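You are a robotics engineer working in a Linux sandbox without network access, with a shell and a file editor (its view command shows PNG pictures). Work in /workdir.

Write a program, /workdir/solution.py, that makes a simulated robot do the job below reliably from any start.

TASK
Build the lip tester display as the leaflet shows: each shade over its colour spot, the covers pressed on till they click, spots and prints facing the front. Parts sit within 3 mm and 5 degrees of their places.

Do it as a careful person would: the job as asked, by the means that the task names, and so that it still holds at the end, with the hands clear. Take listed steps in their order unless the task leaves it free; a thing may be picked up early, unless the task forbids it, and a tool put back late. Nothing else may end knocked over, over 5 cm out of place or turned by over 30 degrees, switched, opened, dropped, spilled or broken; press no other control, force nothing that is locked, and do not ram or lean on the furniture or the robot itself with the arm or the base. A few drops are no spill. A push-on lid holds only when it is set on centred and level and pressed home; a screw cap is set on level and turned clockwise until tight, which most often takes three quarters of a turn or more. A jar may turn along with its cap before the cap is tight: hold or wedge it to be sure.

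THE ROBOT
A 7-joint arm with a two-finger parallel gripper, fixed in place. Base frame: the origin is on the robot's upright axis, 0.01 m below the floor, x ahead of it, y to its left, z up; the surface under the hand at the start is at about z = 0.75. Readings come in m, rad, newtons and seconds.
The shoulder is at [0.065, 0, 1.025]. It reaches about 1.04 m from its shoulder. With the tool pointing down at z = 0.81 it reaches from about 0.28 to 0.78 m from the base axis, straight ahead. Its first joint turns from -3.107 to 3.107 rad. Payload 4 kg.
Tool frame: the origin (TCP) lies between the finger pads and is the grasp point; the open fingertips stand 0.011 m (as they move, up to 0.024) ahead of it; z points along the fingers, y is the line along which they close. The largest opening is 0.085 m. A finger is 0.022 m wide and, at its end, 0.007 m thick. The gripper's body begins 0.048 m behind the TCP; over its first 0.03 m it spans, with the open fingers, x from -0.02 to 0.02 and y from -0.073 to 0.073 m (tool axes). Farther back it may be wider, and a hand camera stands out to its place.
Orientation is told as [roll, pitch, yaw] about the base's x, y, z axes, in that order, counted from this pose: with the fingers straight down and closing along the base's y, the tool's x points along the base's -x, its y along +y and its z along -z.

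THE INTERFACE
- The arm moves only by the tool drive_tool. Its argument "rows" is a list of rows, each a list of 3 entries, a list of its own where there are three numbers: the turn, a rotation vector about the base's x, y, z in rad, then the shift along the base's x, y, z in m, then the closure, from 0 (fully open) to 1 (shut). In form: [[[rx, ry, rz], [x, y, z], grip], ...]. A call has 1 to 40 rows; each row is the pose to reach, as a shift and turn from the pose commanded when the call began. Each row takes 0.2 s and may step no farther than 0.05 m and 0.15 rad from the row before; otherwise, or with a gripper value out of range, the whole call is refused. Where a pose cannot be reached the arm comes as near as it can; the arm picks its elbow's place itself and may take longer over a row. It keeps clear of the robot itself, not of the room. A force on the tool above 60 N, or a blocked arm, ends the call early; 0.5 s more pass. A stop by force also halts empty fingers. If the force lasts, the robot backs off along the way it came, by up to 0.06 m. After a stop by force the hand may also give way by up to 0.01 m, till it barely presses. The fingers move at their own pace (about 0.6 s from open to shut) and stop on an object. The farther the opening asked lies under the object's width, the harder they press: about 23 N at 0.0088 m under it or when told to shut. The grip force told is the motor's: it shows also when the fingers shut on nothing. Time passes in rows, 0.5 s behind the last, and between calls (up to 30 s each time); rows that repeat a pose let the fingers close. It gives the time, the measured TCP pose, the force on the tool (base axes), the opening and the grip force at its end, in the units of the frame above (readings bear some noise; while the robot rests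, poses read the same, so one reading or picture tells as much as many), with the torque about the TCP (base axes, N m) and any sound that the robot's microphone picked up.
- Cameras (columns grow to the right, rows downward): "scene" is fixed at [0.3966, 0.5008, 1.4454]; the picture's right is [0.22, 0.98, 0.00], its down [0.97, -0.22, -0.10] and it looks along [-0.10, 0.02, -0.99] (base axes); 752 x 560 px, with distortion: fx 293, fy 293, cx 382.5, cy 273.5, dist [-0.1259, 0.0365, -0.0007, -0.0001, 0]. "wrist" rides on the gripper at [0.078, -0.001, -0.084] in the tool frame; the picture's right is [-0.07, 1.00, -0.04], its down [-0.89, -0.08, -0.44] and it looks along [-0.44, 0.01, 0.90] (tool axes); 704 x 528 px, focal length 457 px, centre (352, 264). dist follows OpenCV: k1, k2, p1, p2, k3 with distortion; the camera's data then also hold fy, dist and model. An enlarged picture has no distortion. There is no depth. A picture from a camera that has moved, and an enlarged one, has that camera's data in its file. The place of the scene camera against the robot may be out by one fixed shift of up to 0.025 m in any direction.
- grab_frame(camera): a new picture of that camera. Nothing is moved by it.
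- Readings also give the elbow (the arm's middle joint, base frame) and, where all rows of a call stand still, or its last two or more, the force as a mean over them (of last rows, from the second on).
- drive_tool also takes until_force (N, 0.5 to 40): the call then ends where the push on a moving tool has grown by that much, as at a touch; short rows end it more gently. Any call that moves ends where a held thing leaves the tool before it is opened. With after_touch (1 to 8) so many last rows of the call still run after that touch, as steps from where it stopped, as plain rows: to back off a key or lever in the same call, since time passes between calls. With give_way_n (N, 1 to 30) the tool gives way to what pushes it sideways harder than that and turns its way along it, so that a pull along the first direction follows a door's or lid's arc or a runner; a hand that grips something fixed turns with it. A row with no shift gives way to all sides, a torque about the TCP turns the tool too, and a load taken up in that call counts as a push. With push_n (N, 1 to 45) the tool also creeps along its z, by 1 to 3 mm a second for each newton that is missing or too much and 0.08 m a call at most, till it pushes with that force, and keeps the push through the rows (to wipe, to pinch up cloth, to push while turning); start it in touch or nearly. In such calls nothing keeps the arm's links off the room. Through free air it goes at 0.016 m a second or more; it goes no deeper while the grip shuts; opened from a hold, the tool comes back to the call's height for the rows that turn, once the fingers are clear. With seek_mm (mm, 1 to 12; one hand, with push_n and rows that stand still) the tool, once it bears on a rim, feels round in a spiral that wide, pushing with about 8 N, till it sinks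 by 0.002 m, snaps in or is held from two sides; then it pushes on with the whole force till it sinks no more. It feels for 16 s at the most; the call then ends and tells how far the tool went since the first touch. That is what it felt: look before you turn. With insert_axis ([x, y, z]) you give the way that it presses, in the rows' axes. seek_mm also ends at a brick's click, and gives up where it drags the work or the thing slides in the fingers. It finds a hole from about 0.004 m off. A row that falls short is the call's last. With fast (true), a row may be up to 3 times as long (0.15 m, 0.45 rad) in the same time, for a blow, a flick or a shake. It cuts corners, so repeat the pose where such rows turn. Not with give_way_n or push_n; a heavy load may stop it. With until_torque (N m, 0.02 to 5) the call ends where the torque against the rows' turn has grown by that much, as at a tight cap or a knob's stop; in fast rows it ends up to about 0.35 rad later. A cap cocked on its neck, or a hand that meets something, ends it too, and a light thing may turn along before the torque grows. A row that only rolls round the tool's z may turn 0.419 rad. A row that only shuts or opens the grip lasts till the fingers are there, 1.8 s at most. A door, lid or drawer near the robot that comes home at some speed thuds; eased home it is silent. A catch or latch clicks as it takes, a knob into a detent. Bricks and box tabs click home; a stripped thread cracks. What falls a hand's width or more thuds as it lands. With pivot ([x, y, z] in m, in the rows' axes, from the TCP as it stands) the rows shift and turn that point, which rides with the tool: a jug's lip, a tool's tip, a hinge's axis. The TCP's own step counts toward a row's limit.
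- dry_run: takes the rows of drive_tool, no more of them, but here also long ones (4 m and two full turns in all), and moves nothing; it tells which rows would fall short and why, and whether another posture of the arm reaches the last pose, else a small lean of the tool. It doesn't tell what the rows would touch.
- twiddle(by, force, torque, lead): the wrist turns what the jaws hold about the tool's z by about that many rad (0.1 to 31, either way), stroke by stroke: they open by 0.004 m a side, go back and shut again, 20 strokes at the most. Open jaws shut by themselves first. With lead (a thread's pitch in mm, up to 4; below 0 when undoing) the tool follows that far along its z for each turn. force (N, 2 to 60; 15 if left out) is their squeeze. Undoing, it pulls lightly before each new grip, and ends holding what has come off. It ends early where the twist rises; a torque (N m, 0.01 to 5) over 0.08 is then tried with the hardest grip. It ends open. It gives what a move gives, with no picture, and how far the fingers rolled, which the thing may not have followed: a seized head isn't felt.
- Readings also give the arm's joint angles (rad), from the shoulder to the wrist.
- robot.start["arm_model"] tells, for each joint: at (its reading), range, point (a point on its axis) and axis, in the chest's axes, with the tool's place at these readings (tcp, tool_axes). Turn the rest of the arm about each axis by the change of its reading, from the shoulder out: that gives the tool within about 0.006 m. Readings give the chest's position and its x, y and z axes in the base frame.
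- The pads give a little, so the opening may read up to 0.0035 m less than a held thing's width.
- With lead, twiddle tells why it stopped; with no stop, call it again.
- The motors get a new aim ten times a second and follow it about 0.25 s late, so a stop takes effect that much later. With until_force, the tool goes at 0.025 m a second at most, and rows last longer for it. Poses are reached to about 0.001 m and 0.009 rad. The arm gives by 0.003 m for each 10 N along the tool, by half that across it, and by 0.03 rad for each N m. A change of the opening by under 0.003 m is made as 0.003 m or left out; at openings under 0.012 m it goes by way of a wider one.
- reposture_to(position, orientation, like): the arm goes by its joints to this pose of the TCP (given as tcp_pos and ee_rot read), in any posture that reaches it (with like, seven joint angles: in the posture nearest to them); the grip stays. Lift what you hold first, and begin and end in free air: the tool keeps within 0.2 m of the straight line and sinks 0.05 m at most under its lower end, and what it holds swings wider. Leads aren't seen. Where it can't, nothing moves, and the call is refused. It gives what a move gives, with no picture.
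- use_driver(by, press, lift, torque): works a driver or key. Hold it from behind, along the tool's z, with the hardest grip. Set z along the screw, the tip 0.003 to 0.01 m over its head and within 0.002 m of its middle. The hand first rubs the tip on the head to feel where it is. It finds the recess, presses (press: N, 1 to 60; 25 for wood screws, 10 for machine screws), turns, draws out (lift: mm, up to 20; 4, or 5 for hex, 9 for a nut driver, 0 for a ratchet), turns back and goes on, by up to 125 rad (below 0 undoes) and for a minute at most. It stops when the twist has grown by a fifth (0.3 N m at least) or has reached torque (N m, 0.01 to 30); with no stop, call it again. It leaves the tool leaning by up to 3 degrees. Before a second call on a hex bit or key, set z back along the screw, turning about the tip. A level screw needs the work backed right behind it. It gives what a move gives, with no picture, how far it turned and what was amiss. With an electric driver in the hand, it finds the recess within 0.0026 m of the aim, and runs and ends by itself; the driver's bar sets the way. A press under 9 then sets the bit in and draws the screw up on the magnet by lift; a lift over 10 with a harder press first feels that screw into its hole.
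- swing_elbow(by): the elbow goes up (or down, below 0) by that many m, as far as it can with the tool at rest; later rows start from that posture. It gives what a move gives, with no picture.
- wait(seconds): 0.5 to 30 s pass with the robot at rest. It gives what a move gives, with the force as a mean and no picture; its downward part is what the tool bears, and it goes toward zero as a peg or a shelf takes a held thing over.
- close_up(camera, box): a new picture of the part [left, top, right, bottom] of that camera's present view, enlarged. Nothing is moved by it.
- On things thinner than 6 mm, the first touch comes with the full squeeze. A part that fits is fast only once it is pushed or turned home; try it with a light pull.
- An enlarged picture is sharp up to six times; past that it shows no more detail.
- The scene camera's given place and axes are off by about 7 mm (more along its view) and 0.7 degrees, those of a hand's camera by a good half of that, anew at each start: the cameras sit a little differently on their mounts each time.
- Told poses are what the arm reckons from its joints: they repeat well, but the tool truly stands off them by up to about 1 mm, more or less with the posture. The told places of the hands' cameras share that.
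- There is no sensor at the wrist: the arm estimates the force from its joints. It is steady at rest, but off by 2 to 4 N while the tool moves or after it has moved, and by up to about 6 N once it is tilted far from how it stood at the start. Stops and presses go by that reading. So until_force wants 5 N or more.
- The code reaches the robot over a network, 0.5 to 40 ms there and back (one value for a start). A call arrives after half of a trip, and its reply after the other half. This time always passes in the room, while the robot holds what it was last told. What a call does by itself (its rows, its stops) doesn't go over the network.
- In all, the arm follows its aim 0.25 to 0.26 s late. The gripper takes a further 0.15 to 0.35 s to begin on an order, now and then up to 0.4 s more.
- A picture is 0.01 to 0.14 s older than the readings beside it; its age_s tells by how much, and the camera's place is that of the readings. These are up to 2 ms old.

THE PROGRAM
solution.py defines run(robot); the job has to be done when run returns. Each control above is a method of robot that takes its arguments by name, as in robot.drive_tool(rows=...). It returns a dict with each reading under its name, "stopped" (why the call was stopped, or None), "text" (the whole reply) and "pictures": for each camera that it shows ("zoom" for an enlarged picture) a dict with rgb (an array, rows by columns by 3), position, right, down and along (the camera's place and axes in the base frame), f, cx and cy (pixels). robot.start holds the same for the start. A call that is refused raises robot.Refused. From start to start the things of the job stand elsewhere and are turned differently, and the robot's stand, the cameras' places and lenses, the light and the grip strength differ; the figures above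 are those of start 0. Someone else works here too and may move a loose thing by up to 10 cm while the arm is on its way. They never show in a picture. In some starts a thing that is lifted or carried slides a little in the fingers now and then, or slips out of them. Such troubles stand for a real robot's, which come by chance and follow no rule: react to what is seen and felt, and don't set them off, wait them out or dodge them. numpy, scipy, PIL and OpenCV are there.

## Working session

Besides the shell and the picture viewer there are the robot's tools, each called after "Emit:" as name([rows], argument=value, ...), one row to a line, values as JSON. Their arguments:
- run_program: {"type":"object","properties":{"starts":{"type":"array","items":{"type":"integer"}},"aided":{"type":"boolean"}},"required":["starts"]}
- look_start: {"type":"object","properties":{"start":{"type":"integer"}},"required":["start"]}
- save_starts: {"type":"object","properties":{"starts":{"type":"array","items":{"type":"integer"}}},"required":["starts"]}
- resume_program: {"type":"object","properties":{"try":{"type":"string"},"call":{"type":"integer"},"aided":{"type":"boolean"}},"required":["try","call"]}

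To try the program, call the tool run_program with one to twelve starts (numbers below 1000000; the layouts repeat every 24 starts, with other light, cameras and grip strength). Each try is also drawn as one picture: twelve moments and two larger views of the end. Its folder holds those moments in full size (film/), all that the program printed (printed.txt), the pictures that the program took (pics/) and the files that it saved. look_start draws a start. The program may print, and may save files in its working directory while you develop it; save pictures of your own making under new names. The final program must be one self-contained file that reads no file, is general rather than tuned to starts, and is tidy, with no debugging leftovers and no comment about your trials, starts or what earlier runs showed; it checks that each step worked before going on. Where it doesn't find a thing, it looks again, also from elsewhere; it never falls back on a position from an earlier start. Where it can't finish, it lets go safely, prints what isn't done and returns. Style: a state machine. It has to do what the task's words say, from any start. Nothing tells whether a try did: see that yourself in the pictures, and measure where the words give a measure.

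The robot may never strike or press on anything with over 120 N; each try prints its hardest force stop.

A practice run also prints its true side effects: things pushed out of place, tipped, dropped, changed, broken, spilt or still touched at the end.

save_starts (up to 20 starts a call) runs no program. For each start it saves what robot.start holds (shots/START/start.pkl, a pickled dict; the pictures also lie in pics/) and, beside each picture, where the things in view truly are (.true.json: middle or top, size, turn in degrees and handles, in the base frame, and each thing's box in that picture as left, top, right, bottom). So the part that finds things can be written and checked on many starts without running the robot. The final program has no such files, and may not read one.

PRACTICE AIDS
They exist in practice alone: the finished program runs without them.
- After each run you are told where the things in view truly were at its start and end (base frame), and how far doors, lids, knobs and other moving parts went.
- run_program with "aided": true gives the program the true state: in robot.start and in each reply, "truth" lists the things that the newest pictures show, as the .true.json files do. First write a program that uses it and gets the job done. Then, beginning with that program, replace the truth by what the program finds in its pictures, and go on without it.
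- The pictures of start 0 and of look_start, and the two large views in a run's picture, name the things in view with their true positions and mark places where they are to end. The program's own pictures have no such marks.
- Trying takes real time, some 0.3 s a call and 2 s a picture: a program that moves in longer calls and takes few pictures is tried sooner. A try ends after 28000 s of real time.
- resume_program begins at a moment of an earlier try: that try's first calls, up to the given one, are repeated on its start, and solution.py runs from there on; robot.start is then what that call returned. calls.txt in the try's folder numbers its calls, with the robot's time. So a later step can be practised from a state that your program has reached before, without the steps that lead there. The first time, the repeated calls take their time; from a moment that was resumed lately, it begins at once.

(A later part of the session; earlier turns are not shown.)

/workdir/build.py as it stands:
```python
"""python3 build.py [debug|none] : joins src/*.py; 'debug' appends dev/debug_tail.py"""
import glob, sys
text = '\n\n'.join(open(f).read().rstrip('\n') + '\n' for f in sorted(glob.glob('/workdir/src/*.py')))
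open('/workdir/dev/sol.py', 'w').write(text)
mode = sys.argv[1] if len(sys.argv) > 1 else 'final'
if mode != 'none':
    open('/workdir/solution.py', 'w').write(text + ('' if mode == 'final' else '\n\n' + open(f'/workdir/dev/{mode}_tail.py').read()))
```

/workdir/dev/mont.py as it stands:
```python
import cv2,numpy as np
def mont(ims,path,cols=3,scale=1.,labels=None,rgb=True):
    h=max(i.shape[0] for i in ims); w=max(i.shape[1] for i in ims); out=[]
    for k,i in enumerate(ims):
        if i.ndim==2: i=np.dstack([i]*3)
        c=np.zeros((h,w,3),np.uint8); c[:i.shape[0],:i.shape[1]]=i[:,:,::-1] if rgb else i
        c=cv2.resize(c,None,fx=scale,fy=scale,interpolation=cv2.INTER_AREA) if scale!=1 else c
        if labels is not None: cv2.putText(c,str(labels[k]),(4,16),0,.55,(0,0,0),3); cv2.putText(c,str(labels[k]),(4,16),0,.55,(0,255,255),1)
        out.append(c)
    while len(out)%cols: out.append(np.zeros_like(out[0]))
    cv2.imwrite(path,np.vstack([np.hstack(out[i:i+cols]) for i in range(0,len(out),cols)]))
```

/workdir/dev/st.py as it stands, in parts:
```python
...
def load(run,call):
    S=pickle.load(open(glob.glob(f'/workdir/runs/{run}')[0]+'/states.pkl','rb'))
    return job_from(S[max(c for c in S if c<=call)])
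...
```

```bash
cd /workdir && sed -n 261,520p src/80_job*; cat dev/debug_tail.py; cat dev/drop.py dev/mkdrop.sh
```

```text
                arm.drive([shifted(pressed, shift * max(share, 0)) for share in np.linspace(-0.2, 1, 17)])
                self.scene.move(self.part, shifted(self.part.frame, travel))
            self.rise()
        return self.review

    def tidy(self):
        """Pushes the rack back if it was pulled far, and looks the finished display over."""
        scene, rack = self.scene, self.scene.rack
        if self.strayed(rack):
            def drawback(motion):
                return np.linalg.norm(np.divide(apart(motion @ rack.frame, self.homes[rack]), (0.01, 0.1)))

            side = np.sign(rack.frame[:3, 1] @ (rack.frame - self.homes[rack])[:3, 3])
            self.stroke = plan_slide(rack, rack, side, drawback, 28, scene)
            if self.stroke:
                return self.slide
            print('tidy: the rack cannot be pushed back')
        self.arm.opening = OPEN
        self.scout.review(self.scout.look_over(scene.base.centre, 0.16, (0.2, 0.5)))
        return self.finish if all(seat.part in scene.parts for seat in self.seats) else self.choose

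    # ---- bringing a part to its place

    def approach(self):
        """Hovers over the part and makes sure of its place."""
        _, part, grip, pick, _ = self.transfer
        self.arm.opening = opening_at(pick, grip.width, self.scene.obstacles([part]))
        self.scout.travel(shifted(pick, Z * HOVER))
        seen = self.scout.glance(part, 0.5)
        if seen is None:
            raise Trouble(f'the {part.kind.name} is not where it was')
        self.transfer = self.transfer._replace(pick=seen @ inverse(part.frame) @ pick)
        part.frame = seen
        return self.pick

    def pick(self):
        _, part, grip, pick, _ = self.transfer
        arm, opening, self.hover = self.arm, self.arm.opening, shifted(pick, Z * HOVER)
        arm.line_to(self.hover, 0.005)
        arm.line_to(pick, 0.005, until_force=8)
        if apart(arm.frame, pick)[0] > 0.003:
            raise Trouble(f'the fingers met something on their way to the {part.kind.name}')
        if self.tries[self.seat] < 4 and self.scout.glance(part, 0.45 if part.kind in (STRIP, HEADER) else 0.65) is None:
            raise Trouble(f'the {part.kind.name} is not between the fingers')
        arm.open_to(0)
        if not -0.004 < arm.gap - grip.width < 0.0025 or arm.gap < 0.001:
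            arm.open_to(opening)
            raise Trouble(f'the fingers did not close on the {part.kind.name}')
        self.origin, self.misses = Place(part.holder, part.frame), 0
        self.scene.lift(part)
        for seat in self.seats:
            seat.part = None if seat.part is part else seat.part
        self.scout.held, part.frame = part, arm.frame @ inverse(grip.frame)
        self.rise()
        return self.carry

    def carry(self):
        """Takes the part over its place."""
        part, grip = self.transfer.part, self.transfer.grip
        cost, release = plan_release(part, grip, self.place.frame, self.scene.obstacles([part]), least=-0.0005)
        if not np.isfinite(cost):
            self.misses += 1
            raise Trouble(f'the {part.kind.name} cannot be set down as it is held')
        self.transfer = self.transfer._replace(release=inverse(self.place.frame) @ release)
        self.scout.travel(shifted(release @ grip.frame, Z * HOVER))
        return self.align

    def align(self):
        """Looks at the place once more, and at a tube that was turned up, which a slide would have put askew."""
        part, holder, target = self.part, self.place.holder, self.place.frame @ self.transfer.release
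        turned_up = part.kind.tubes and self.origin.frame[2, 2] < 0.9
        wary = not self.misses and self.tries[self.seat] < 4
        seen = holder and self.scout.glance(holder, 0.55, 0.003)
        if seen is not None:
            target = seen @ inverse(holder.frame) @ target
        elif holder and wary:
            self.misses += 1
            raise Trouble(f'the {holder.kind.name} is not seen where it was')
        if turned_up and wary and firmness(part, self.scout.snap()) < 0.4:
            self.misses += 1
            raise Trouble(f'the {part.kind.name} has slid in the fingers')
        self.transfer = self.transfer._replace(release=target)
        return self.insert

    def insert(self):
        """Lowers the part till it bears. If that is early, it is on the rim or has sagged: it feels for the opening."""
        part, target, arm, move = self.transfer.part, self.transfer.release, self.arm, self.scout.moving
        home = target @ inverse(part.frame) @ arm.frame
        leaning, self.hover = between(target[:3, 2], self.place.frame[:3, 2]) > 0.05, shifted(home, Z * HOVER)
        depth = 0.005 if leaning else self.place.depth
        arm.sounds.clear()
        move(arm.line_to, shifted(self.hover, -Z * 0.005), 0.005)
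        if move(arm.line_to, shifted(home, Z * (depth + 0.004)), 0.005, until_force=8):
            move(arm.line_to, shifted(home, -Z * (0 if leaning else 0.009)), 0.002, until_force=10 if depth else 6)
        if depth and (arm.frame - home)[2, 3] > 0.003:
            move(arm.shift, Z * ((home - arm.frame)[2, 3] - (0 if leaning else 0.009)), 0.002, until_force=14)
        if depth and max(depth - 0.004, 0.003) < (arm.frame - home)[2, 3] < depth + SAG:
            move(arm.seek)
        self.shortfall = (arm.frame - home)[2, 3]
        if self.shortfall > (HOVER if self.parking and self.misses else max(depth - 0.004, SAG)):
            raise Trouble(f'the {part.kind.name} does not go into its place')
        return self.release

    def release(self):
        """Lets go. The tall header first comes to rest between the barely open fingers."""
        part, arm, width = self.part, self.arm, self.transfer.grip.width
        self.scout.held, part.frame, part.holder = None, self.place.frame, self.place.holder
        if part.kind is HEADER:
            arm.open_to(width + 0.0037)
            arm.rest(6)
            arm.shift(Z * 0.035, 0.002)
        else:
            arm.open_to(min(width + 0.009, opening_at(arm.frame, width, self.scene.obstacles([part]))))
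        self.rise()
        return self.review if self.parking else {COVER: self.press, HEADER: self.straighten}.get(part.kind, self.check)

    def straighten(self):
        """If the header has come to lean in its slot, it is pinched upright and let go once more."""
        arm, home = self.arm, self.transfer.release @ self.transfer.grip.frame
        arm.rest(3)
        seen = self.scout.glance(self.part, 0.6)
        self.tries[self.part] += 1
        if seen is None or between(seen[:3, 2], Z) < 0.016 or self.tries[self.part] > 8:
            return self.check
        arm.opening, self.hover = 0.032, arm.frame
        arm.line_to(shifted(home, Z * HOVER), 0.005)
        arm.line_to(shifted(home, Z * 0.003), 0.005, until_force=8)
        arm.open_to(0)
        return self.release

    def press(self):
        """Presses a cover home with the shut fingertips, unless it has clicked already."""
        cover, arm = self.part, self.arm
        if 'snap' in arm.sounds:
            return self.check
        top = plan_press(cover, self.scene.obstacles([cover, cover.holder]))
        if top is None:
            raise Trouble('the fingertips cannot get onto the cover')
        arm.opening = 0
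        self.scout.travel(shifted(top, Z * 0.035))
        if self.scout.glance(cover, 0.45) is None and not self.scout.inspect(cover):
            raise Trouble('the cover is not on its lipstick')
        self.scout.travel(shifted(top, Z * 0.02))
        self.hover, rest = shifted(top, Z * 0.04), arm.force[2]
        arm.line_to(shifted(top, -Z * 0.006), 0.003, until_force=8)
        pushed = 0.0
        while 'snap' not in arm.sounds and arm.force[2] - rest < 45 and pushed < 0.04 and (arm.frame - top)[2, 3] > -0.004:
            arm.shift(-Z * 0.004, 0.0021)
            pushed += 0.004
        home = 'snap' in arm.sounds or abs((arm.frame - top)[2, 3] + 0.001) < 0.0015 and self.tries[self.seat] > 2
        arm.shift(Z * pushed, 0.008)
        self.rise()
        if not home:
            raise Trouble('the cover did not click')
        return self.check

    def check(self):
        """Looks whether the part sits in its place, from more sides if there is any doubt."""
        part, scout = self.part, self.scout
        plain = self.shortfall < 0.003 and scout.refit(part, [scout.snap()]).match > 0.7
        if not plain and not (scout.inspect(part) and self.seat.holds(part)):
            part.frame = self.seat.place.frame
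            raise Trouble(f'the {part.kind.name} does not sit in its place')
        if part.kind in BARS and part.colour is None:
            scout.study(part)
        self.seat.part = part if self.seat.holds(part) else None
        self.arm.sounds.clear()
        return self.choose

    def rise(self):
        """Goes straight back up from among the things."""
        hover, self.hover = self.hover, None
        if hover is not None:
            self.scout.moving(self.arm.shift, Z * (hover - self.arm.frame)[2, 3], 0.009)

    # ---- after a trouble

    def recover(self):
        """Gets the hand clear. What it holds is tried again, and then put down for a new grip."""
        scout = self.scout
        self.rise()
        if not scout.held:
            return self.review
        self.misses += 1
        if self.misses > 1:
            places = [self.origin] + self.scene.stops(scout.held)
            self.place, self.parking = places[(self.misses // 2 - 1) % len(places)], True
        return self.carry

    def review(self):
        """Looks again round the part that was last handled, and at the display if the part would not go in."""
        scout, scene, part = self.scout, self.scene, self.part
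        self.arm.opening = OPEN
        if part:
            views = scout.look_over(part.centre, 0.17, (0.0, 0.5, 0.5))
            scout.review(views)
            if part in scene.parts and not (scout.inspect(part) and (part.holder or part.match > 0.7)):
                scene.miss(part)
            for kind in STOCK:
                scout.find(kind, views, part.centre - 0.3, part.centre + 0.3)
            scout.study_new()
        if self.misses:
            scout.review(scout.look_over(scene.base.centre, 0.17, (0.0, 0.5)))
            self.misses = 0
        return self.choose

    def search(self):
        """Looks over the whole table for what is missing."""
        self.arm.opening, tries = OPEN, self.tries[self.seat]
        self.tries[self.seat] += 2
        views = self.scout.survey(0.05 * (1 + tries % 4))
        self.scout.review(views)
        for seat in self.seats:
            if seat.kind is self.seat.kind and not any(seat.barred_by(part) for part in self.scene.all(seat.kind)):
                part = seat.filled
                part.holder = seat.below.part
                self.scout.confirm(part, 0.65)
        for kind in STOCK:
            self.scout.find(kind, views, *WORK_AREA, sure=max(0.72 - 0.02 * tries, 0.6))
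        self.scout.map_clutter(views)
        self.scout.study_new()
        return self.choose

    def finish(self):
        """Sets down what is still held where it was taken, and lifts the hand clear."""
        self.rise()
        if self.scout.held:
            pick, width = self.transfer.pick, self.transfer.grip.width
            with suppress(Trouble):
                self.scout.travel(shifted(pick, Z * HOVER))
            self.hover = self.arm.frame
            self.arm.shift(Z * (self.scene.floor - self.arm.frame[2, 3]), 0.004, until_force=6)
            self.arm.open_to(width + 0.009)
            self.scout.held = None
            self.rise()
        self.scout.travel(frames_of(np.array([[0.7, 0.45, 0.4, 0, 0, 0]]))[0])


def run(robot):
    Job(robot).run()
import time, pickle, sys, traceback
np.set_printoptions(precision=1, suppress=True, linewidth=200)
_log = open('log.txt', 'w')
_S = {'truth': [], 't': 0, 'pic': 0, 'n': 0}
def LOG(*a):
    print('%4d %4d' % (_S['n'], _S['t']), *a, file=_log, flush=True)
class _Robot:
    def __init__(s, r): s.r, s.start, s.Refused = r, r.start, r.Refused; _S['truth'] = r.start.get('truth') or []
    def __getattr__(s, name):
        def call(**kw):
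            _S['n'] += 1
            r = getattr(s.r, name)(**kw)
            if r.get('pictures'): _S['truth'] = r.get('truth') or []; _S['picture'] = list(r['pictures'].values())[0]
            _S['t'] = r.get('time_s', _S['t'])
            if (r.get('stopped') and 'until_force' not in kw) or 'out of reach' in r['text'] or r.get('heard'):
                LOG('   !!', name, r.get('stopped'), r.get('heard'), 'SHORT' * ('out of reach' in r['text']), r.get('joint angles'))
            return r
        return call
_NAMES = {'side panel': 'stepped side panel', 'lipstick': 'matt lipstick', 'lip gloss': 'sealed lip gloss', 'cover': 'lipstick cover'}
def _err(part, axes=np.eye(3)):
    T = [t for t in _S['truth'] if t['name'] == _NAMES.get(part.kind.name, part.kind.name)]
    if not T: return '-'
    t = min(T, key=lambda t: np.linalg.norm(t['centre'] - part.centre))
    return 'err%s yaw %s tilt %s' % ((part.centre - t['centre']) @ axes * 1e3, '-' if part.kind.tubes else '%.1f' % np.degrees(wrap(heading(part.frame[:3, 0]) - np.radians(t['yaw']))), t['tilt'])
def _wrap(cls, name, after):
    f = getattr(cls, name)
    def g(self, *a, **k):
        r = f(self, *a, **k); after(self, r, *a, **k); return r
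    g.__name__ = name; setattr(cls, name, g)
_wrap(Scout, 'refit', lambda s, r, part, views, *a, **k: LOG('  refit', [n for n in (sys._getframe(2).f_code.co_name, sys._getframe(3).f_code.co_name) if n != 'glance'][0], part.kind.name, 'lying' * (not part.upright), len(views), '%.2f' % r.match, 'd', (r.centre - part.centre) * 1e3, _err(r)))
_wrap(Scout, 'study', lambda s, r, part: LOG('  study', part.kind.name, part.centre * 1e3, None if part.colour is None else np.round(part.colour, 3).tolist(), _err(part)))
_wrap(Scout, 'find_base', lambda s, r: LOG('base %.2f scale %.3f' % (s.scene.base.match, s.scene.scale), _err(s.scene.base)))
def _chosen(s, r):
    t = s.transfer
    if r == s.approach: LOG('CHOOSE', t.part.kind.name, s.seat.foot, 'parking' * s.parking, 'cost %.1f' % t.cost, 'width %.0f' % (t.grip.width * 1e3), 'tilt %.0f' % np.degrees(between(t.grip.frame[:3, 2], -Z)), t.grip.frame[:3, 3] * 1e3, 'lean %.0f' % np.degrees(between(t.release[:3, 2], Z)))
_wrap(Job, 'choose', _chosen)
_wrap(Job, 'pick', lambda s, r: LOG('  picked gap %.1f' % (s.arm.gap * 1e3), 'q', np.array(s.arm.joints)))
_wrap(Scout, 'calibrate', lambda s, r: LOG('calib %.2f scale %.3f' % (s.scene.base.match, s.scene.scale), len(s.scene.base.views), _err(s.scene.base), s.mount[:3, 3] * 1e3, rotvec_of(s.mount) * 1e3, 'clutter', ''.join('Bo'[c.round] for c in s.scene.clutter)))
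def _after(s, r, trouble, state):
    LOG('TROUBLE', state.__name__, trouble, '->', r and r.__name__, 'tcp', s.arm.frame[:3, 3] * 1e3, 'gap %.1f' % (s.arm.gap * 1e3))
_wrap(Job, 'after', _after)
def _over(s, r, place, *a):
    LOG('  look_over', len(r), [(t['name'][-9:], np.round(np.array(t['centre']) * 1e3).astype(int).tolist(), t['yaw'], t['tilt']) for t in _S['truth'] if t['tilt'] > 5])
_wrap(Scout, 'look_over', _over)
_align = Job.align
def align(s):
    try: return _align(s)
    finally:
        part = s.transfer.part; view = View(_S['picture'], s.scout.mount, [x.moved(s.arm.frame) for x in finger_solids(s.arm.gap)])
        LOG('  in hand: belief', _err(part), 'firm %.2f' % firmness(part, view) if part.kind.tubes else '', 'lying' * int(s.origin.frame[2, 2] < .9))
Job.align = align
_insert = Job.insert
def insert(s):
    _S['home'] = s.transfer.release @ inverse(s.transfer.part.frame) @ s.arm.frame
    try: return _insert(s)
    finally: LOG('   down', (s.arm.frame - _S['home'])[:3, 3] * 1e3, 'F', s.arm.force, 'q', np.array(s.arm.joints))
Job.insert = insert
_seek = Arm.seek
def seek(s): LOG('   seek', (s.frame - _S['home'])[:3, 3] * 1e3); _seek(s)
Arm.seek = seek
_wrap(Job, 'slide', lambda s, r: LOG('NOTE slide', s.stroke.holder.kind.name, len(s.stroke.frames) - 1, 'from home', np.array(apart(s.stroke.holder.frame, s.homes.get(s.stroke.holder, s.stroke.holder.frame))) * [1e3, 57.3]))
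_wrap(Job, 'drag', lambda s, r: LOG('NOTE drag', s.part.kind.name, s.stroke.travel * 1e3))
_wrap(Job, 'straighten', lambda s, r: r == s.release and LOG('NOTE again'))
_follow = Scout.follow
def follow(s, h, views):
    f = h.frame; _follow(s, h, views); d = np.array(apart(f, h.frame)) * [1e3, 57.3]
    if d[0] > 3: LOG('NOTE follow', h.kind.name, d)
Scout.follow = follow
_wrap(Scene, 'forget', lambda s, r, p: sys._getframe(2).f_code.co_name != 'confirm' and LOG('NOTE forget', p.kind.name, p.centre * 1e3, '%.2f' % p.match))
_wrap(Job, 'plan_regrip', lambda s, r, pairs: LOG('NOTE regrip', r, r and s.place.frame[:3, 2:].T.ravel() * [1, 1, 1, 1e3, 1e3, 1e3]))
_pair = pair_shades
def pair_shades(a, b):
    r = _pair(a, b)
    if len(a) == 4: LOG('NOTE' * int(r[1] < .5), 'clear %.2f' % r[1])
    return r
_white = whiteness
def whiteness(*a):
    r = _white(*a); LOG('NOTE' * int(abs(r) < .15), 'white %.2f' % r); return r
_choose = Job.choose
def choose(s):
    sc = s.scene; ix = lambda p: sc.parts.index(p) if p in sc.parts else None
    _S.setdefault('states', {})[_S['n']] = dict(parts=[(p.kind.name, p.frame, p.colour, ix(p.holder)) for p in sc.parts], clutter=[(c.frame, c.half, c.round) for c in sc.clutter],
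        vacant=list(sc.vacant), floor=sc.floor, scale=sc.scale, mount=s.scout.mount.copy(), seats=[ix(x.part) for x in s.seats], homes={ix(h): f for h, f in s.homes.items()}, opening=s.arm.opening, tool=s.arm.frame)
    pickle.dump(_S['states'], open('states.pkl', 'wb'))
    return _choose(s)
Job.choose = choose
def _verdict(robot):
    T = robot.grab_frame(camera='scene').get('truth')
    if not T: return
    b = [t for t in T if t['name'] == 'display base'][0]; k = max(b['size']) / 0.230
    base = Part(BASE, pose(np.array(b['centre']) - Z * 0.012 * k, turn(Z * np.radians(b['yaw']))), k); out = []
    for seat in itertools.chain(*leaflet(base)):
        p = seat.filled; C = [t for t in T if t['name'] == _NAMES.get(p.kind.name, p.kind.name)]
        if not C: continue
        t = min(C, key=lambda t: np.linalg.norm(t['centre'] - p.centre)); e = (t['centre'] - p.centre) @ base.frame[:3, :3] * 1e3
        yaw = 0 if p.kind.tubes else np.degrees(wrap(np.radians(t['yaw'] - b['yaw'])))
        if (np.linalg.norm(e) > 2.2 or abs(yaw) > 2 or t['tilt'] > 1) and not (p.kind is COVER and np.linalg.norm(e) > 20): out.append('%s%s y%.0f t%d' % (p.kind.name, e, yaw, t['tilt']))
    LOG('NOTE VERDICT', out or 'all within 2.2 mm')
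def run(robot):
    import resource
    t0 = time.time()
    try: Job(_Robot(robot)).run()
    except Exception: LOG(traceback.format_exc()); print(traceback.format_exc()[-400:])
    _verdict(robot)
    LOG('real', int(time.time() - t0), 'cpu', int(time.process_time()), 'MB', resource.getrusage(0).ru_maxrss // 1000)
# development only: lets go of parts on purpose to practise the recoveries
import zlib
_drop = {'rows': None, 'done': Counter()}
_pick = Job.pick
def pick(s):
    kind = s.transfer.part.kind
    rng = _drop.setdefault('rng', np.random.default_rng(zlib.crc32(s.scene.base.frame.tobytes())))
    _drop['rows'] = None
    if _drop['done'][kind] < 1 and rng.random() < CHANCE.get(kind, 0):
        _drop['rows'] = int(rng.choice([0, 1, 2, 3, 4, 5, 6, 8, 10])); _drop['done'][kind] += 1
    return _pick(s)
Job.pick = pick
_armfollow = Arm.follow
def _f(s, way, pace):
    k = _drop['rows']
    if k is None: return _armfollow(s, way, pace)
    _drop['rows'] = None
    if s.opening > 0: return _armfollow(s, way, pace)
    frames = rows_along(way, pace); k = min(k, max(len(frames) - 4, 0)); c = 1 - (s.gap + 0.008) / OPEN
    rows = [[rotvec_of(f @ inverse(s.frame)).tolist(), (f - s.frame)[:3, 3].tolist(), 1.0 if i < k else float(c)] for i, f in enumerate(frames[:k + 3])]
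    s.note(s.robot.drive_tool(rows=rows)); s.rest(1); s.open_to(0); s.dropped = s.gap < 0.002
    LOG('NOTE DROP', k, 'gap %.1f' % (s.gap * 1e3))
    return False
Arm.follow = _f
_finish = Job.finish
def finish(s):
    if s.seat and s.seat.kind not in (PANEL, *BARS) and not s.scout.held and s.seat in s.seats:
        LOG('NOTE GIVEUP', s.seat.kind.name)
        bad = [x for x in s.seats if x.kind is s.seat.kind and not x.part]
        s.steps = [[x for x in st if x not in bad and x.below not in bad] for st in s.steps]
        return s.choose
    return _finish(s)
Job.finish = finish
#!/bin/sh
cd /workdir && python3 build.py debug && echo "CHANCE = {$1}" >> solution.py && cat dev/drop.py >> solution.py && python3 -c "import ast;ast.parse(open('/workdir/solution.py').read())"
```

```bash
cd /workdir && cat dev/st.py dev/sum.py dev/pics.py; ls dev; ls runs | tail -20; ls shots | head -70; ls /tmp/*.py | head -50
```

```text
"""load a saved state of a run as an offline Job"""
import sys,glob,pickle,time
from sol import *
import sol
np.set_printoptions(precision=3,suppress=True,linewidth=200)
KINDS={k.name:k for k in vars(sol).values() if isinstance(k,Kind)}
def load(run,call):
    S=pickle.load(open(glob.glob(f'/workdir/runs/{run}')[0]+'/states.pkl','rb'))
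    return job_from(S[max(c for c in S if c<=call)])
def job_from(s):
    P=[Part(KINDS[n],f,s['scale']) for n,f,c,h in s['parts']]
    for p,(n,f,c,h) in zip(P,s['parts']): p.colour=c; p.known=True; p.holder=None if h is None else P[h]
    sc=Scene(P[0]); sc.parts=P; sc.floor=s['floor']; sc.clutter=[Solid(*c) for c in s['clutter']]; sc.vacant=s['vacant']
    j=Job.__new__(Job); j.scene=sc; j.steps=leaflet(sc.base); j.tries=Counter(); j.homes={P[i]:f for i,f in s['homes'].items()}; j.parking=False
    for seat,i in zip(j.seats,s['seats']): seat.part=None if i is None else P[i]
    j.tool=s['tool']
    return j
def draw(sc,path='/tmp/p.png',extra=(),s=900):
    im=np.full((s,s,3),255,np.uint8); c=sc.base.centre[:2]
    px=lambda p:np.round(((p[:,:2]-c)[:,::-1])*s/0.9+s/2).astype(int)
    for so,col in [(x,(0,0,0)) for x in sc.solids()]+[(x,(0,0,255)) for x in sc.clutter]+[(x,(255,0,0)) for x in extra]:
        p=so.surface(0.008 if so.radius<.2 else .03); cv2.polylines(im,[cv2.convexHull(px(p))],True,col,1)
    cv2.circle(im,tuple(px(SHOULDER[None])[0]),6,(0,150,0),-1); cv2.line(im,tuple(px(SHOULDER[None])[0]),(s//2,s//2),(0,200,0),1); cv2.imwrite(path,im)
def views_of(run,calls,state_call=10**6,gap=OPEN):
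    from pics import picture_files,picture
    import json
    d=glob.glob(f'/workdir/runs/{run}')[0]; S=pickle.load(open(d+'/states.pkl','rb')); mount=S[min(S)]['mount']
    k=min(S); P=picture_files(run); last=max(c for c in P if c<=k)
    cam=inverse(S[k]['tool'])@View(picture(run,last),mount).told; out=[]
    for c in sorted(P):
        if c in calls:
            v=View(picture(run,c),mount); v.blockers=[s.moved(v.told@inverse(cam)) for s in finger_solids(gap)]; v.call=c; out.append(v)
    return out
def first(run):
    S=pickle.load(open(glob.glob(f'/workdir/runs/{run}')[0]+'/states.pkl','rb')); return job_from(S[min(S)])
def over(v,parts,solids=(),size=110):
    im=v.rgb.copy(); c=v.project(parts[0].centre); r=max(size/2,np.ptp(v.project(parts[0].skin()),axis=0).max()*.7); k=160/r
    im=cv2.warpAffine(im,np.array([[k,0,160-k*c[0]],[0,k,160-k*c[1]]]),(320,320))
    for p in parts:
        for _,pts,_ in visible_edges(p,[v],solids):
            for q in (v.project(apply(p.frame,pts*p.scale))-c)*k+160: cv2.circle(im,tuple(int(x) for x in q),1,(0,255,0),-1)
    return im
"""python3 dev/sum.py runs/017* : one short token per transfer, full lines for anything odd"""
import sys,re
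import numpy as np
def vec(s): return np.array(re.search(r'\[([^\]]*)\]',s).group(1).replace(',',' ').split(),float)
for d in sys.argv[1:]:
    out=[d.split('/')[-1]]; 
    for l in open(d+'/log.txt'):
        l=l.rstrip(); b=l[10:].strip(); n=l[:4].strip()
        if b.startswith('calib'): out.append(b[:22]+b[b.index(' clutter'):])
        elif b.startswith('CHOOSE'):
            nm=b[7:re.search(r' \(| None',b).start()]; c=float(re.search(r'cost (\S+)',b).group(1)); t=re.search(r'tilt (\S+)',b).group(1)
            out.append('|'+{'side panel':'P','lipstick bar':'W','gloss bar':'B','lipstick':'L','lip gloss':'G','cover':'C','wand cup':'U','price strip':'S','header card':'H'}[nm]+(f'{c}/{t}' if c>1.2 else ''))
        elif b.startswith('refit') and b.split()[1] in('approach','pick','align','check'):
            m=float(re.search(r' (\d\.\d\d) d',b).group(1)); dd=np.linalg.norm(vec(b))
            if m<.68 or dd>3: out.append(f'{b.split()[1][:2]}@{n}:{m}/{dd:.0f}')
        elif b.startswith('in hand') and 'err' in b[:24]:
            e=vec(b); t=int(re.search(r'tilt (\d+)',b).group(1))
            if np.abs(e).max()>2.5 or t>2: out.append(f'slid@{n}{e.tolist()}t{t}')
        elif b.startswith('down') or b.startswith('seek'):
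            z=vec(b)[2]
            if z>2.8 or z<-2 or b[0]=='s': out.append(f'{b[:4]}{z:.0f}')
        elif b.startswith('shades'):
            x,y=map(float,b.split()[1:])
            if y<1.6*x: out.append(b)
        elif b.startswith('TROUBLE') or b.startswith('NOTE'): out.append('{@'+n+' '+re.sub(r'\s+',' ',b.split(' ',1)[1].split(' -> ')[0])[:110]+'}')
        elif b.startswith('!!') and 'snap' not in b and 'sank' not in b and 'swing_elbow' not in b: out.append(f'!!@{n} {b[3:110]}')
        elif b.startswith('real'): out.append(l[:10]+b)
        elif 'Error' in l: out.append(l)
    print(' '.join(out))
"""python3 dev/pics.py run:call[,call..] run:call.. [cols= scale=] -> /tmp/p.png ; picture at or before each call"""
import sys,glob,cv2,json
from mont import mont
def picture_files(run):
    d=glob.glob(f'/workdir/runs/{run}')[0]
    calls=[int(l.split()[0]) for l in open(d+'/calls.txt') if l.split()[0].isdigit() and l.split()[-1] in('grab_frame','close_up')]
    files=sorted([f for f in glob.glob(d+'/pics/*.png') if '/000_' not in f],key=lambda f:int(f.split('/')[-1].split('_')[0]))
    return dict(zip(calls,files))
def picture(run,n):
    P=picture_files(run); f=P[max(c for c in P if c<=n)]
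    p=json.load(open(f[:-3]+'json')); p['rgb']=cv2.imread(f)[:,:,::-1].copy(); return p
if __name__=='__main__':
    opt=dict(a.split('=') for a in sys.argv[1:] if '=' in a); ims=[];L=[]
    for a in sys.argv[1:]:
        if '=' in a: continue
        run,cs=a.split(':')
        for c in cs.split(','): ims.append(picture(run,int(c))['rgb']); L.append(run[-2:]+':'+c)
    mont(ims,'/tmp/p.png',int(opt.get('cols',3)),float(opt.get('scale',.55)),L)
__pycache__
a.py
big.pkl
cases.py
col.py
data.py
debug_tail.py
drop.py
e1.py
e2.py
e9.py
ed.py
exp0.py
lib0.py
lyc.py
mkdrop.sh
mont.py
mt18.npy
pics.py
sol.py
st.py
stats.py
sum.py
sw.py
t1.py
t10.py
t11.py
t12.py
t13.py
t14.py
t15.py
t16.py
t17.py
t18.py
t19.py
t2.py
t20.py
t21.py
t22.py
t23.py
t3.py
t30.py
t31.py
t32.py
t33.py
t34.py
t35.py
t36.py
t4.py
t5.py
t6.py
t7.py
t8.py
t9.py
vis0.py
x1_tail.py
029_start61
029_start62
029_start63
029_start64
029_start65
030_start60
031_start53
031_start58
031_start66
031_start68
031_start70
031_start71
031_start87
032_start72
032_start73
032_start74
032_start75
032_start76
032_start78
032_start83
0
1
10
11
12
13
14
15
16
17
18
19
2
20
21
22
23
24
27
3
32
4
43
5
51
6
7
8
9
/tmp/a.py
/tmp/e.py
```

```bash
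cd /workdir && ls shots/0/pics; python3 - <<'E'
import json,glob,numpy as np
for s in range(24):
    for f in glob.glob(f'shots/{s}/pics/*scene*.true.json'):
        T=json.load(open(f)); T=T if isinstance(T,list) else T.get('things',T)
        if s==0: print([t['name'] for t in T])
        for t in T:
            if 'leaf' in t['name'] or 'instr' in t['name']: print(s,t)
E
cat dev/mont.py; cat dev/t35.py | head -50
```

```text
000_scene.json
000_scene.png
000_scene.true.json
000_wrist.json
000_wrist.png
000_wrist.true.json
['display base', 'stepped side panel', 'stepped side panel', 'lipstick bar', 'gloss bar', 'header card', 'price strip', 'matt lipstick', 'matt lipstick', 'matt lipstick', 'matt lipstick', 'sealed lip gloss', 'sealed lip gloss', 'sealed lip gloss', 'sealed lip gloss', 'wand cup']
import cv2,numpy as np
def mont(ims,path,cols=3,scale=1.,labels=None,rgb=True):
    h=max(i.shape[0] for i in ims); w=max(i.shape[1] for i in ims); out=[]
    for k,i in enumerate(ims):
        if i.ndim==2: i=np.dstack([i]*3)
        c=np.zeros((h,w,3),np.uint8); c[:i.shape[0],:i.shape[1]]=i[:,:,::-1] if rgb else i
        c=cv2.resize(c,None,fx=scale,fy=scale,interpolation=cv2.INTER_AREA) if scale!=1 else c
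        if labels is not None: cv2.putText(c,str(labels[k]),(4,16),0,.55,(0,0,0),3); cv2.putText(c,str(labels[k]),(4,16),0,.55,(0,255,255),1)
        out.append(c)
    while len(out)%cols: out.append(np.zeros_like(out[0]))
    cv2.imwrite(path,np.vstack([np.hstack(out[i:i+cols]) for i in range(0,len(out),cols)]))
from st import *
for d in sorted(glob.glob('/workdir/runs/0[23][12789]*')):
    try: j=first(d.split('/')[-1])
    except Exception as e: continue
    sc=j.scene; n=int(d.split('start')[-1])
    print(d.split('/')[-1],'L%d'%(n%24),[(c.centre[:2].round(2).tolist(),round(c.half[0],2),c.frame[2,2].round(2)) for c in sc.clutter if not c.round],sum(c.round for c in sc.clutter))
```

View /workdir/start0/pics/000_scene.png

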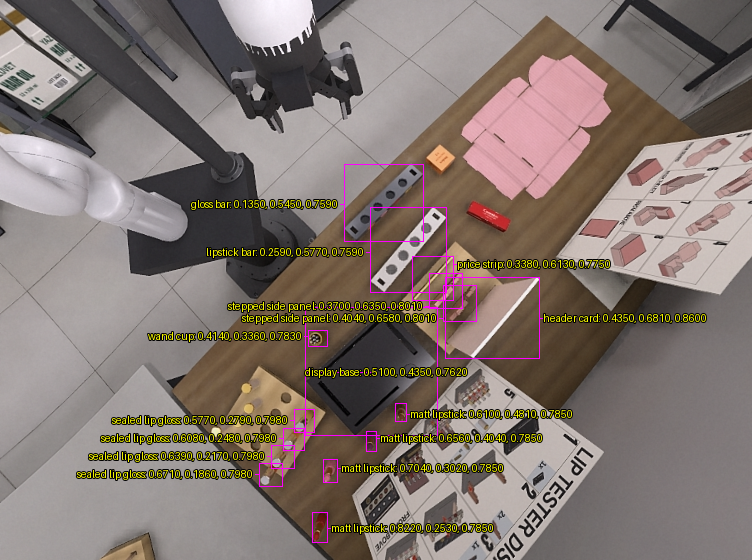

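```bash
cd /workdir && cat runs/0[23]*/log.txt | grep '!!' | cut -c11- | sed -E 's/\[[-0-9., ]+\]//; s/[0-9]+(\.[0-9]+)?/N/g' | sort | uniq -c | sort -rn | cut -c1-260 | head -30
```

```text
    179    !! swing_elbow None None SHORT 
     80    !! drive_tool None snap  
     28    !! drive_tool stopped in row N: the force on the tool changed by as much as was asked; the commanded pose now lies on the row's line, as far along as the tool got snap  
     18    !! drive_tool None thud  
     13    !! drive_tool stopped in row N: the held thing left the tool; the commanded pose is now the measured one None  
     13    !! drive_tool stopped in row N: it sank and bears again, or is held from two sides; the commanded pose is now the measured one None  
     10    !! drive_tool stopped in row N: the force on the tool passed its limit at N N (the readings are from after the stop); the commanded pose is now the measured one None  
      6    !! drive_tool stopped in row N: the arm was blocked (hand on something outside); the commanded pose is now the measured one None  
      4    !! drive_tool None None SHORT 
      2    !! wait None thud, thud  
      2    !! drive_tool stopped in row N: the held thing left the tool; the commanded pose is now the measured one thud  
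      2    !! drive_tool stopped in row N: the arm was blocked (arm near the robot's body); the commanded pose is now the measured one None  
      1    !! wait None thud, thud, thud, thud  
```

```bash
cd /workdir/dev && export OMP_NUM_THREADS=1; for r in 73 74 75 76 78 83; do echo == $r; grep -n "wand cup" ../runs/032_start$r/log.txt | grep -E "lying|TROUBLE|CHOOSE" | cut -c1-190 | head -12; done
```

```text
== 73
329: 570  986 CHOOSE wand cup (62, -55, 8)  cost 0.1 width 30 tilt 0 [ 0.   0.  53.7] lean 0
337: 580 1002 TROUBLE carry the wand cup slipped out of the fingers -> recover tcp [ 464.   148.6 1016.5] gap 0.0
365: 608 1053   refit inspect wand cup lying 3 0.24 d [0.1 0.4 3.4] err[868.5 749.1 783.3] yaw - tilt 90
391: 645 1133   refit inspect wand cup lying 3 0.69 d [ 0.1  0.1 -0.5] err[ 408.5 1451.2  739.8] yaw - tilt 90
392: 645 1133 CHOOSE wand cup (62, -55, 8)  cost 0.8 width 30 tilt 56 [-16.2   0.   52.4] lean 0
393: 647 1137   refit approach wand cup lying 1 0.65 d [0.1 1.3 0. ] err[ 408.6 1452.5  739.8] yaw - tilt 90
411: 670 1188   refit review wand cup lying 3 0.58 d [-2.9  1.6 -3.9] err[ 405.7 1454.2  736. ] yaw - tilt 90
412: 676 1195   refit inspect wand cup lying 3 0.70 d [-2.8  1.6 -2. ] err[ 405.8 1454.2  737.9] yaw - tilt 90
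414: 682 1216   refit inspect wand cup lying 3 0.70 d [ 0.1 -0.   1.9] err[ 405.9 1454.1  738. ] yaw - tilt 90
415: 688 1223   refit inspect wand cup lying 3 0.67 d [-0.2 -0.1  1. ] err[ 412.5 1465.7  738.2] yaw - tilt 90
416: 694 1230   refit inspect wand cup lying 3 0.71 d [ -2.1   6.5 -20.3] err[ 406.  1454.1  738.7] yaw - tilt 90
466: 743 1329   refit inspect wand cup lying 3 0.67 d [-0.5 -0.3  1.7] err[ 412.3 1465.6  738.2] yaw - tilt 90
== 74
259: 503  832 CHOOSE wand cup (62, -55, 8)  cost 0.2 width 29 tilt 5 [-1.2  0.  53.8] lean 0
261: 505  837 TROUBLE approach the wand cup is not where it was -> recover tcp [559.  487.4 841.6] gap 45.6
287: 515  856 CHOOSE wand cup (62, -55, 8)  cost 0.2 width 29 tilt 5 [-1.2  0.  53.8] lean 0
294: 525  874 TROUBLE carry the wand cup slipped out of the fingers -> recover tcp [503.4 490.  887.3] gap 0.0
319: 542  913   refit inspect wand cup lying 3 0.78 d [-0.4  0.2 -2.4] err[  7.2 -11.3  -0.1] yaw - tilt 90
321: 542  913 CHOOSE wand cup (62, -55, 8) parking cost 1.8 width 29 tilt 56 [-19.6   0.   57.9] lean 0
322: 544  947   refit approach wand cup lying 1 0.74 d [1. 0. 0.] err[  8.3 -11.3  -0.1] yaw - tilt 90
326: 551  965 TROUBLE insert the wand cup does not go into its place -> recover tcp [548.5 105.2 805.7] gap 29.3
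359: 575  998 CHOOSE wand cup (62, -55, 8)  cost 0.1 width 29 tilt 0 [ 0.   0.  52.9] lean 0
367: 588 1028 TROUBLE insert the wand cup does not go into its place -> recover tcp [437.9 482.3 809.5] gap 28.8
372: 601 1044 TROUBLE check the wand cup does not sit in its place -> recover tcp [356.2 529.9 887. ] gap 38.4
422: 623 1074 CHOOSE wand cup (62, -55, 8)  cost 0.1 width 29 tilt 0 [ 0.   0.  52.9] lean 0
== 75
533: 875 1560 CHOOSE wand cup (62, -55, 8)  cost 0.0 width 27 tilt 0 [ 0.   0.  50.5] lean 0
539: 885 1574 TROUBLE carry the wand cup slipped out of the fingers -> recover tcp [ 675.9 -147.7  881.6] gap 0.0
560: 904 1615   refit inspect wand cup lying 3 0.75 d [-0.2  1.1 -2.5] err[-0.2  0.9 -1.1] yaw - tilt 90
564: 916 1640 CHOOSE wand cup (62, -55, 8) parking cost 1.8 width 27 tilt 64 [-21.4   0.   47. ] lean 7
565: 918 1653   refit approach wand cup lying 1 0.62 d [ 0.4  1.  -0. ] err[ 0.2  1.9 -1.1] yaw - tilt 90
566: 921 1656   refit pick wand cup lying 1 0.58 d [ 0.5 -0.3 -0.1] err[ 0.7  1.7 -1.2] yaw - tilt 90
567: 921 1656 TROUBLE pick the wand cup is not between the fingers -> recover tcp [ 663.5 -261.6  760.8] gap 42.9
583: 934 1676   refit review wand cup lying 3 0.67 d [-0.4 -0.3  0.8] err[-0.2  1.6 -0.4] yaw - tilt 90
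584: 940 1684   refit inspect wand cup lying 3 0.80 d [-0.2  0.   1.1] err[ 0.   1.9 -0. ] yaw - tilt 90
590: 962 1719 CHOOSE wand cup (62, -55, 8) parking cost 1.5 width 27 tilt 64 [21.4  0.  47. ] lean 7
591: 964 1738   refit approach wand cup lying 1 0.80 d [-0.3  0.2 -0. ] err[-0.2  2.2 -0. ] yaw - tilt 90
605: 990 1793   refit inspect wand cup lying 3 0.87 d [-0.6  0.4 -0.6] err[-0.2 -0.4 -0.3] yaw - tilt 90
== 76
324: 531  908 CHOOSE wand cup (62, -55, 8)  cost 0.5 width 27 tilt 16 [ 3.8  0.  53.1] lean 0
331: 541  924 TROUBLE carry the wand cup slipped out of the fingers -> recover tcp [620.  418.4 892.7] gap 0.0
344: 553  951   refit inspect wand cup lying 3 0.70 d [ 0.4  0.5 -0.2] err[11.6  2.6 -0.8] yaw - tilt 90
346: 560  963   refit inspect wand cup lying 3 0.29 d [-4.2  3.3 -1.6] err[-306.9   81.    21.8] yaw - tilt 90
347: 566  971   refit inspect wand cup lying 3 0.21 d [-2.9 -0.2  0.8] err[-14.5 334.4  -3.4] yaw - tilt 90
374: 601 1042   refit inspect wand cup lying 3 0.67 d [-0.9 -0.1  0.1] err[10.7  2.  -1.4] yaw - tilt 90
376: 603 1054   refit drag wand cup lying 1 0.69 d [ 0.3 -0.2 -0. ] err[11.   1.7 -1.5] yaw - tilt 90
387: 612 1072   refit review wand cup lying 3 0.39 d [ 2.6 -2.1 -6.4] err[10.3  7.6 -7.9] yaw - tilt 90
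388: 618 1079   refit inspect wand cup lying 3 0.76 d [ 4.  -7.   0.1] err[11.7  2.7 -1.5] yaw - tilt 90
389: 624 1086   refit inspect wand cup lying 3 0.71 d [1.2 0.3 0.8] err[12.9  3.  -0.6] yaw - tilt 90
391: 624 1086 CHOOSE wand cup (62, -55, 8) parking cost 4.1 width 27 tilt 75 [23.   0.  30.4] lean 7
392: 626 1094   refit approach wand cup lying 1 0.66 d [ 0.4  0.1 -0. ] err[13.2  3.1 -0.7] yaw - tilt 90
== 78
228: 481  848 CHOOSE wand cup (62, -55, 8)  cost 0.1 width 28 tilt 0 [ 0.   0.  51.9] lean 0
235: 491  864 TROUBLE carry the wand cup slipped out of the fingers -> recover tcp [567.5 194.  990.6] gap 0.0
259: 504  892   refit inspect wand cup lying 3 0.70 d [-0.  -0.1  0.8] err[ 0.4 -0.7 -0.2] yaw - tilt 90
260: 510  899   refit inspect wand cup lying 3 0.74 d [ 0.7  0.7 -0.2] err[ 9.1  9.1 -0.6] yaw - tilt 90
261: 510  899 CHOOSE wand cup (62, -55, 8)  cost 1.4 width 28 tilt 56 [16.3  0.  50.6] lean 7
262: 512  904   refit approach wand cup lying 1 0.75 d [-0.5 -0.1  0.1] err[ 8.6  9.  -0.6] yaw - tilt 90
263: 515  907   refit pick wand cup lying 1 0.56 d [-0.3  0.2 -0.1] err[ 8.2  9.2 -0.7] yaw - tilt 90
264: 515  907 TROUBLE pick the wand cup is not between the fingers -> recover tcp [567.8 150.9 780.7] gap 44.4
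282: 522  918   refit review wand cup lying 3 0.62 d [-7.3 -8.7  0.2] err[ 1.3  0.3 -0.3] yaw - tilt 90
283: 528  925   refit inspect wand cup lying 3 0.74 d [-0.4 -0.8  1. ] err[8.2 8.2 0.4] yaw - tilt 90
284: 528  925 CHOOSE wand cup (62, -55, 8)  cost 1.4 width 28 tilt 56 [16.3  0.  50.6] lean 7
285: 530  930   refit approach wand cup lying 1 0.81 d [-0.1  0.   0. ] err[8.  8.2 0.4] yaw - tilt 90
== 83
358: 677 1149 CHOOSE wand cup (62, -55, 8)  cost 0.0 width 30 tilt 0 [ 0.   0.  53.6] lean 0
```

```bash
cd /workdir/dev && export OMP_NUM_THREADS=1; python3 pics.py 032_start74:538,540,542 032_start75:900,902,904 032_start76:549,551,553 032_start78:500,502,504 cols=6 scale=.36
```

```text
(no output)
```

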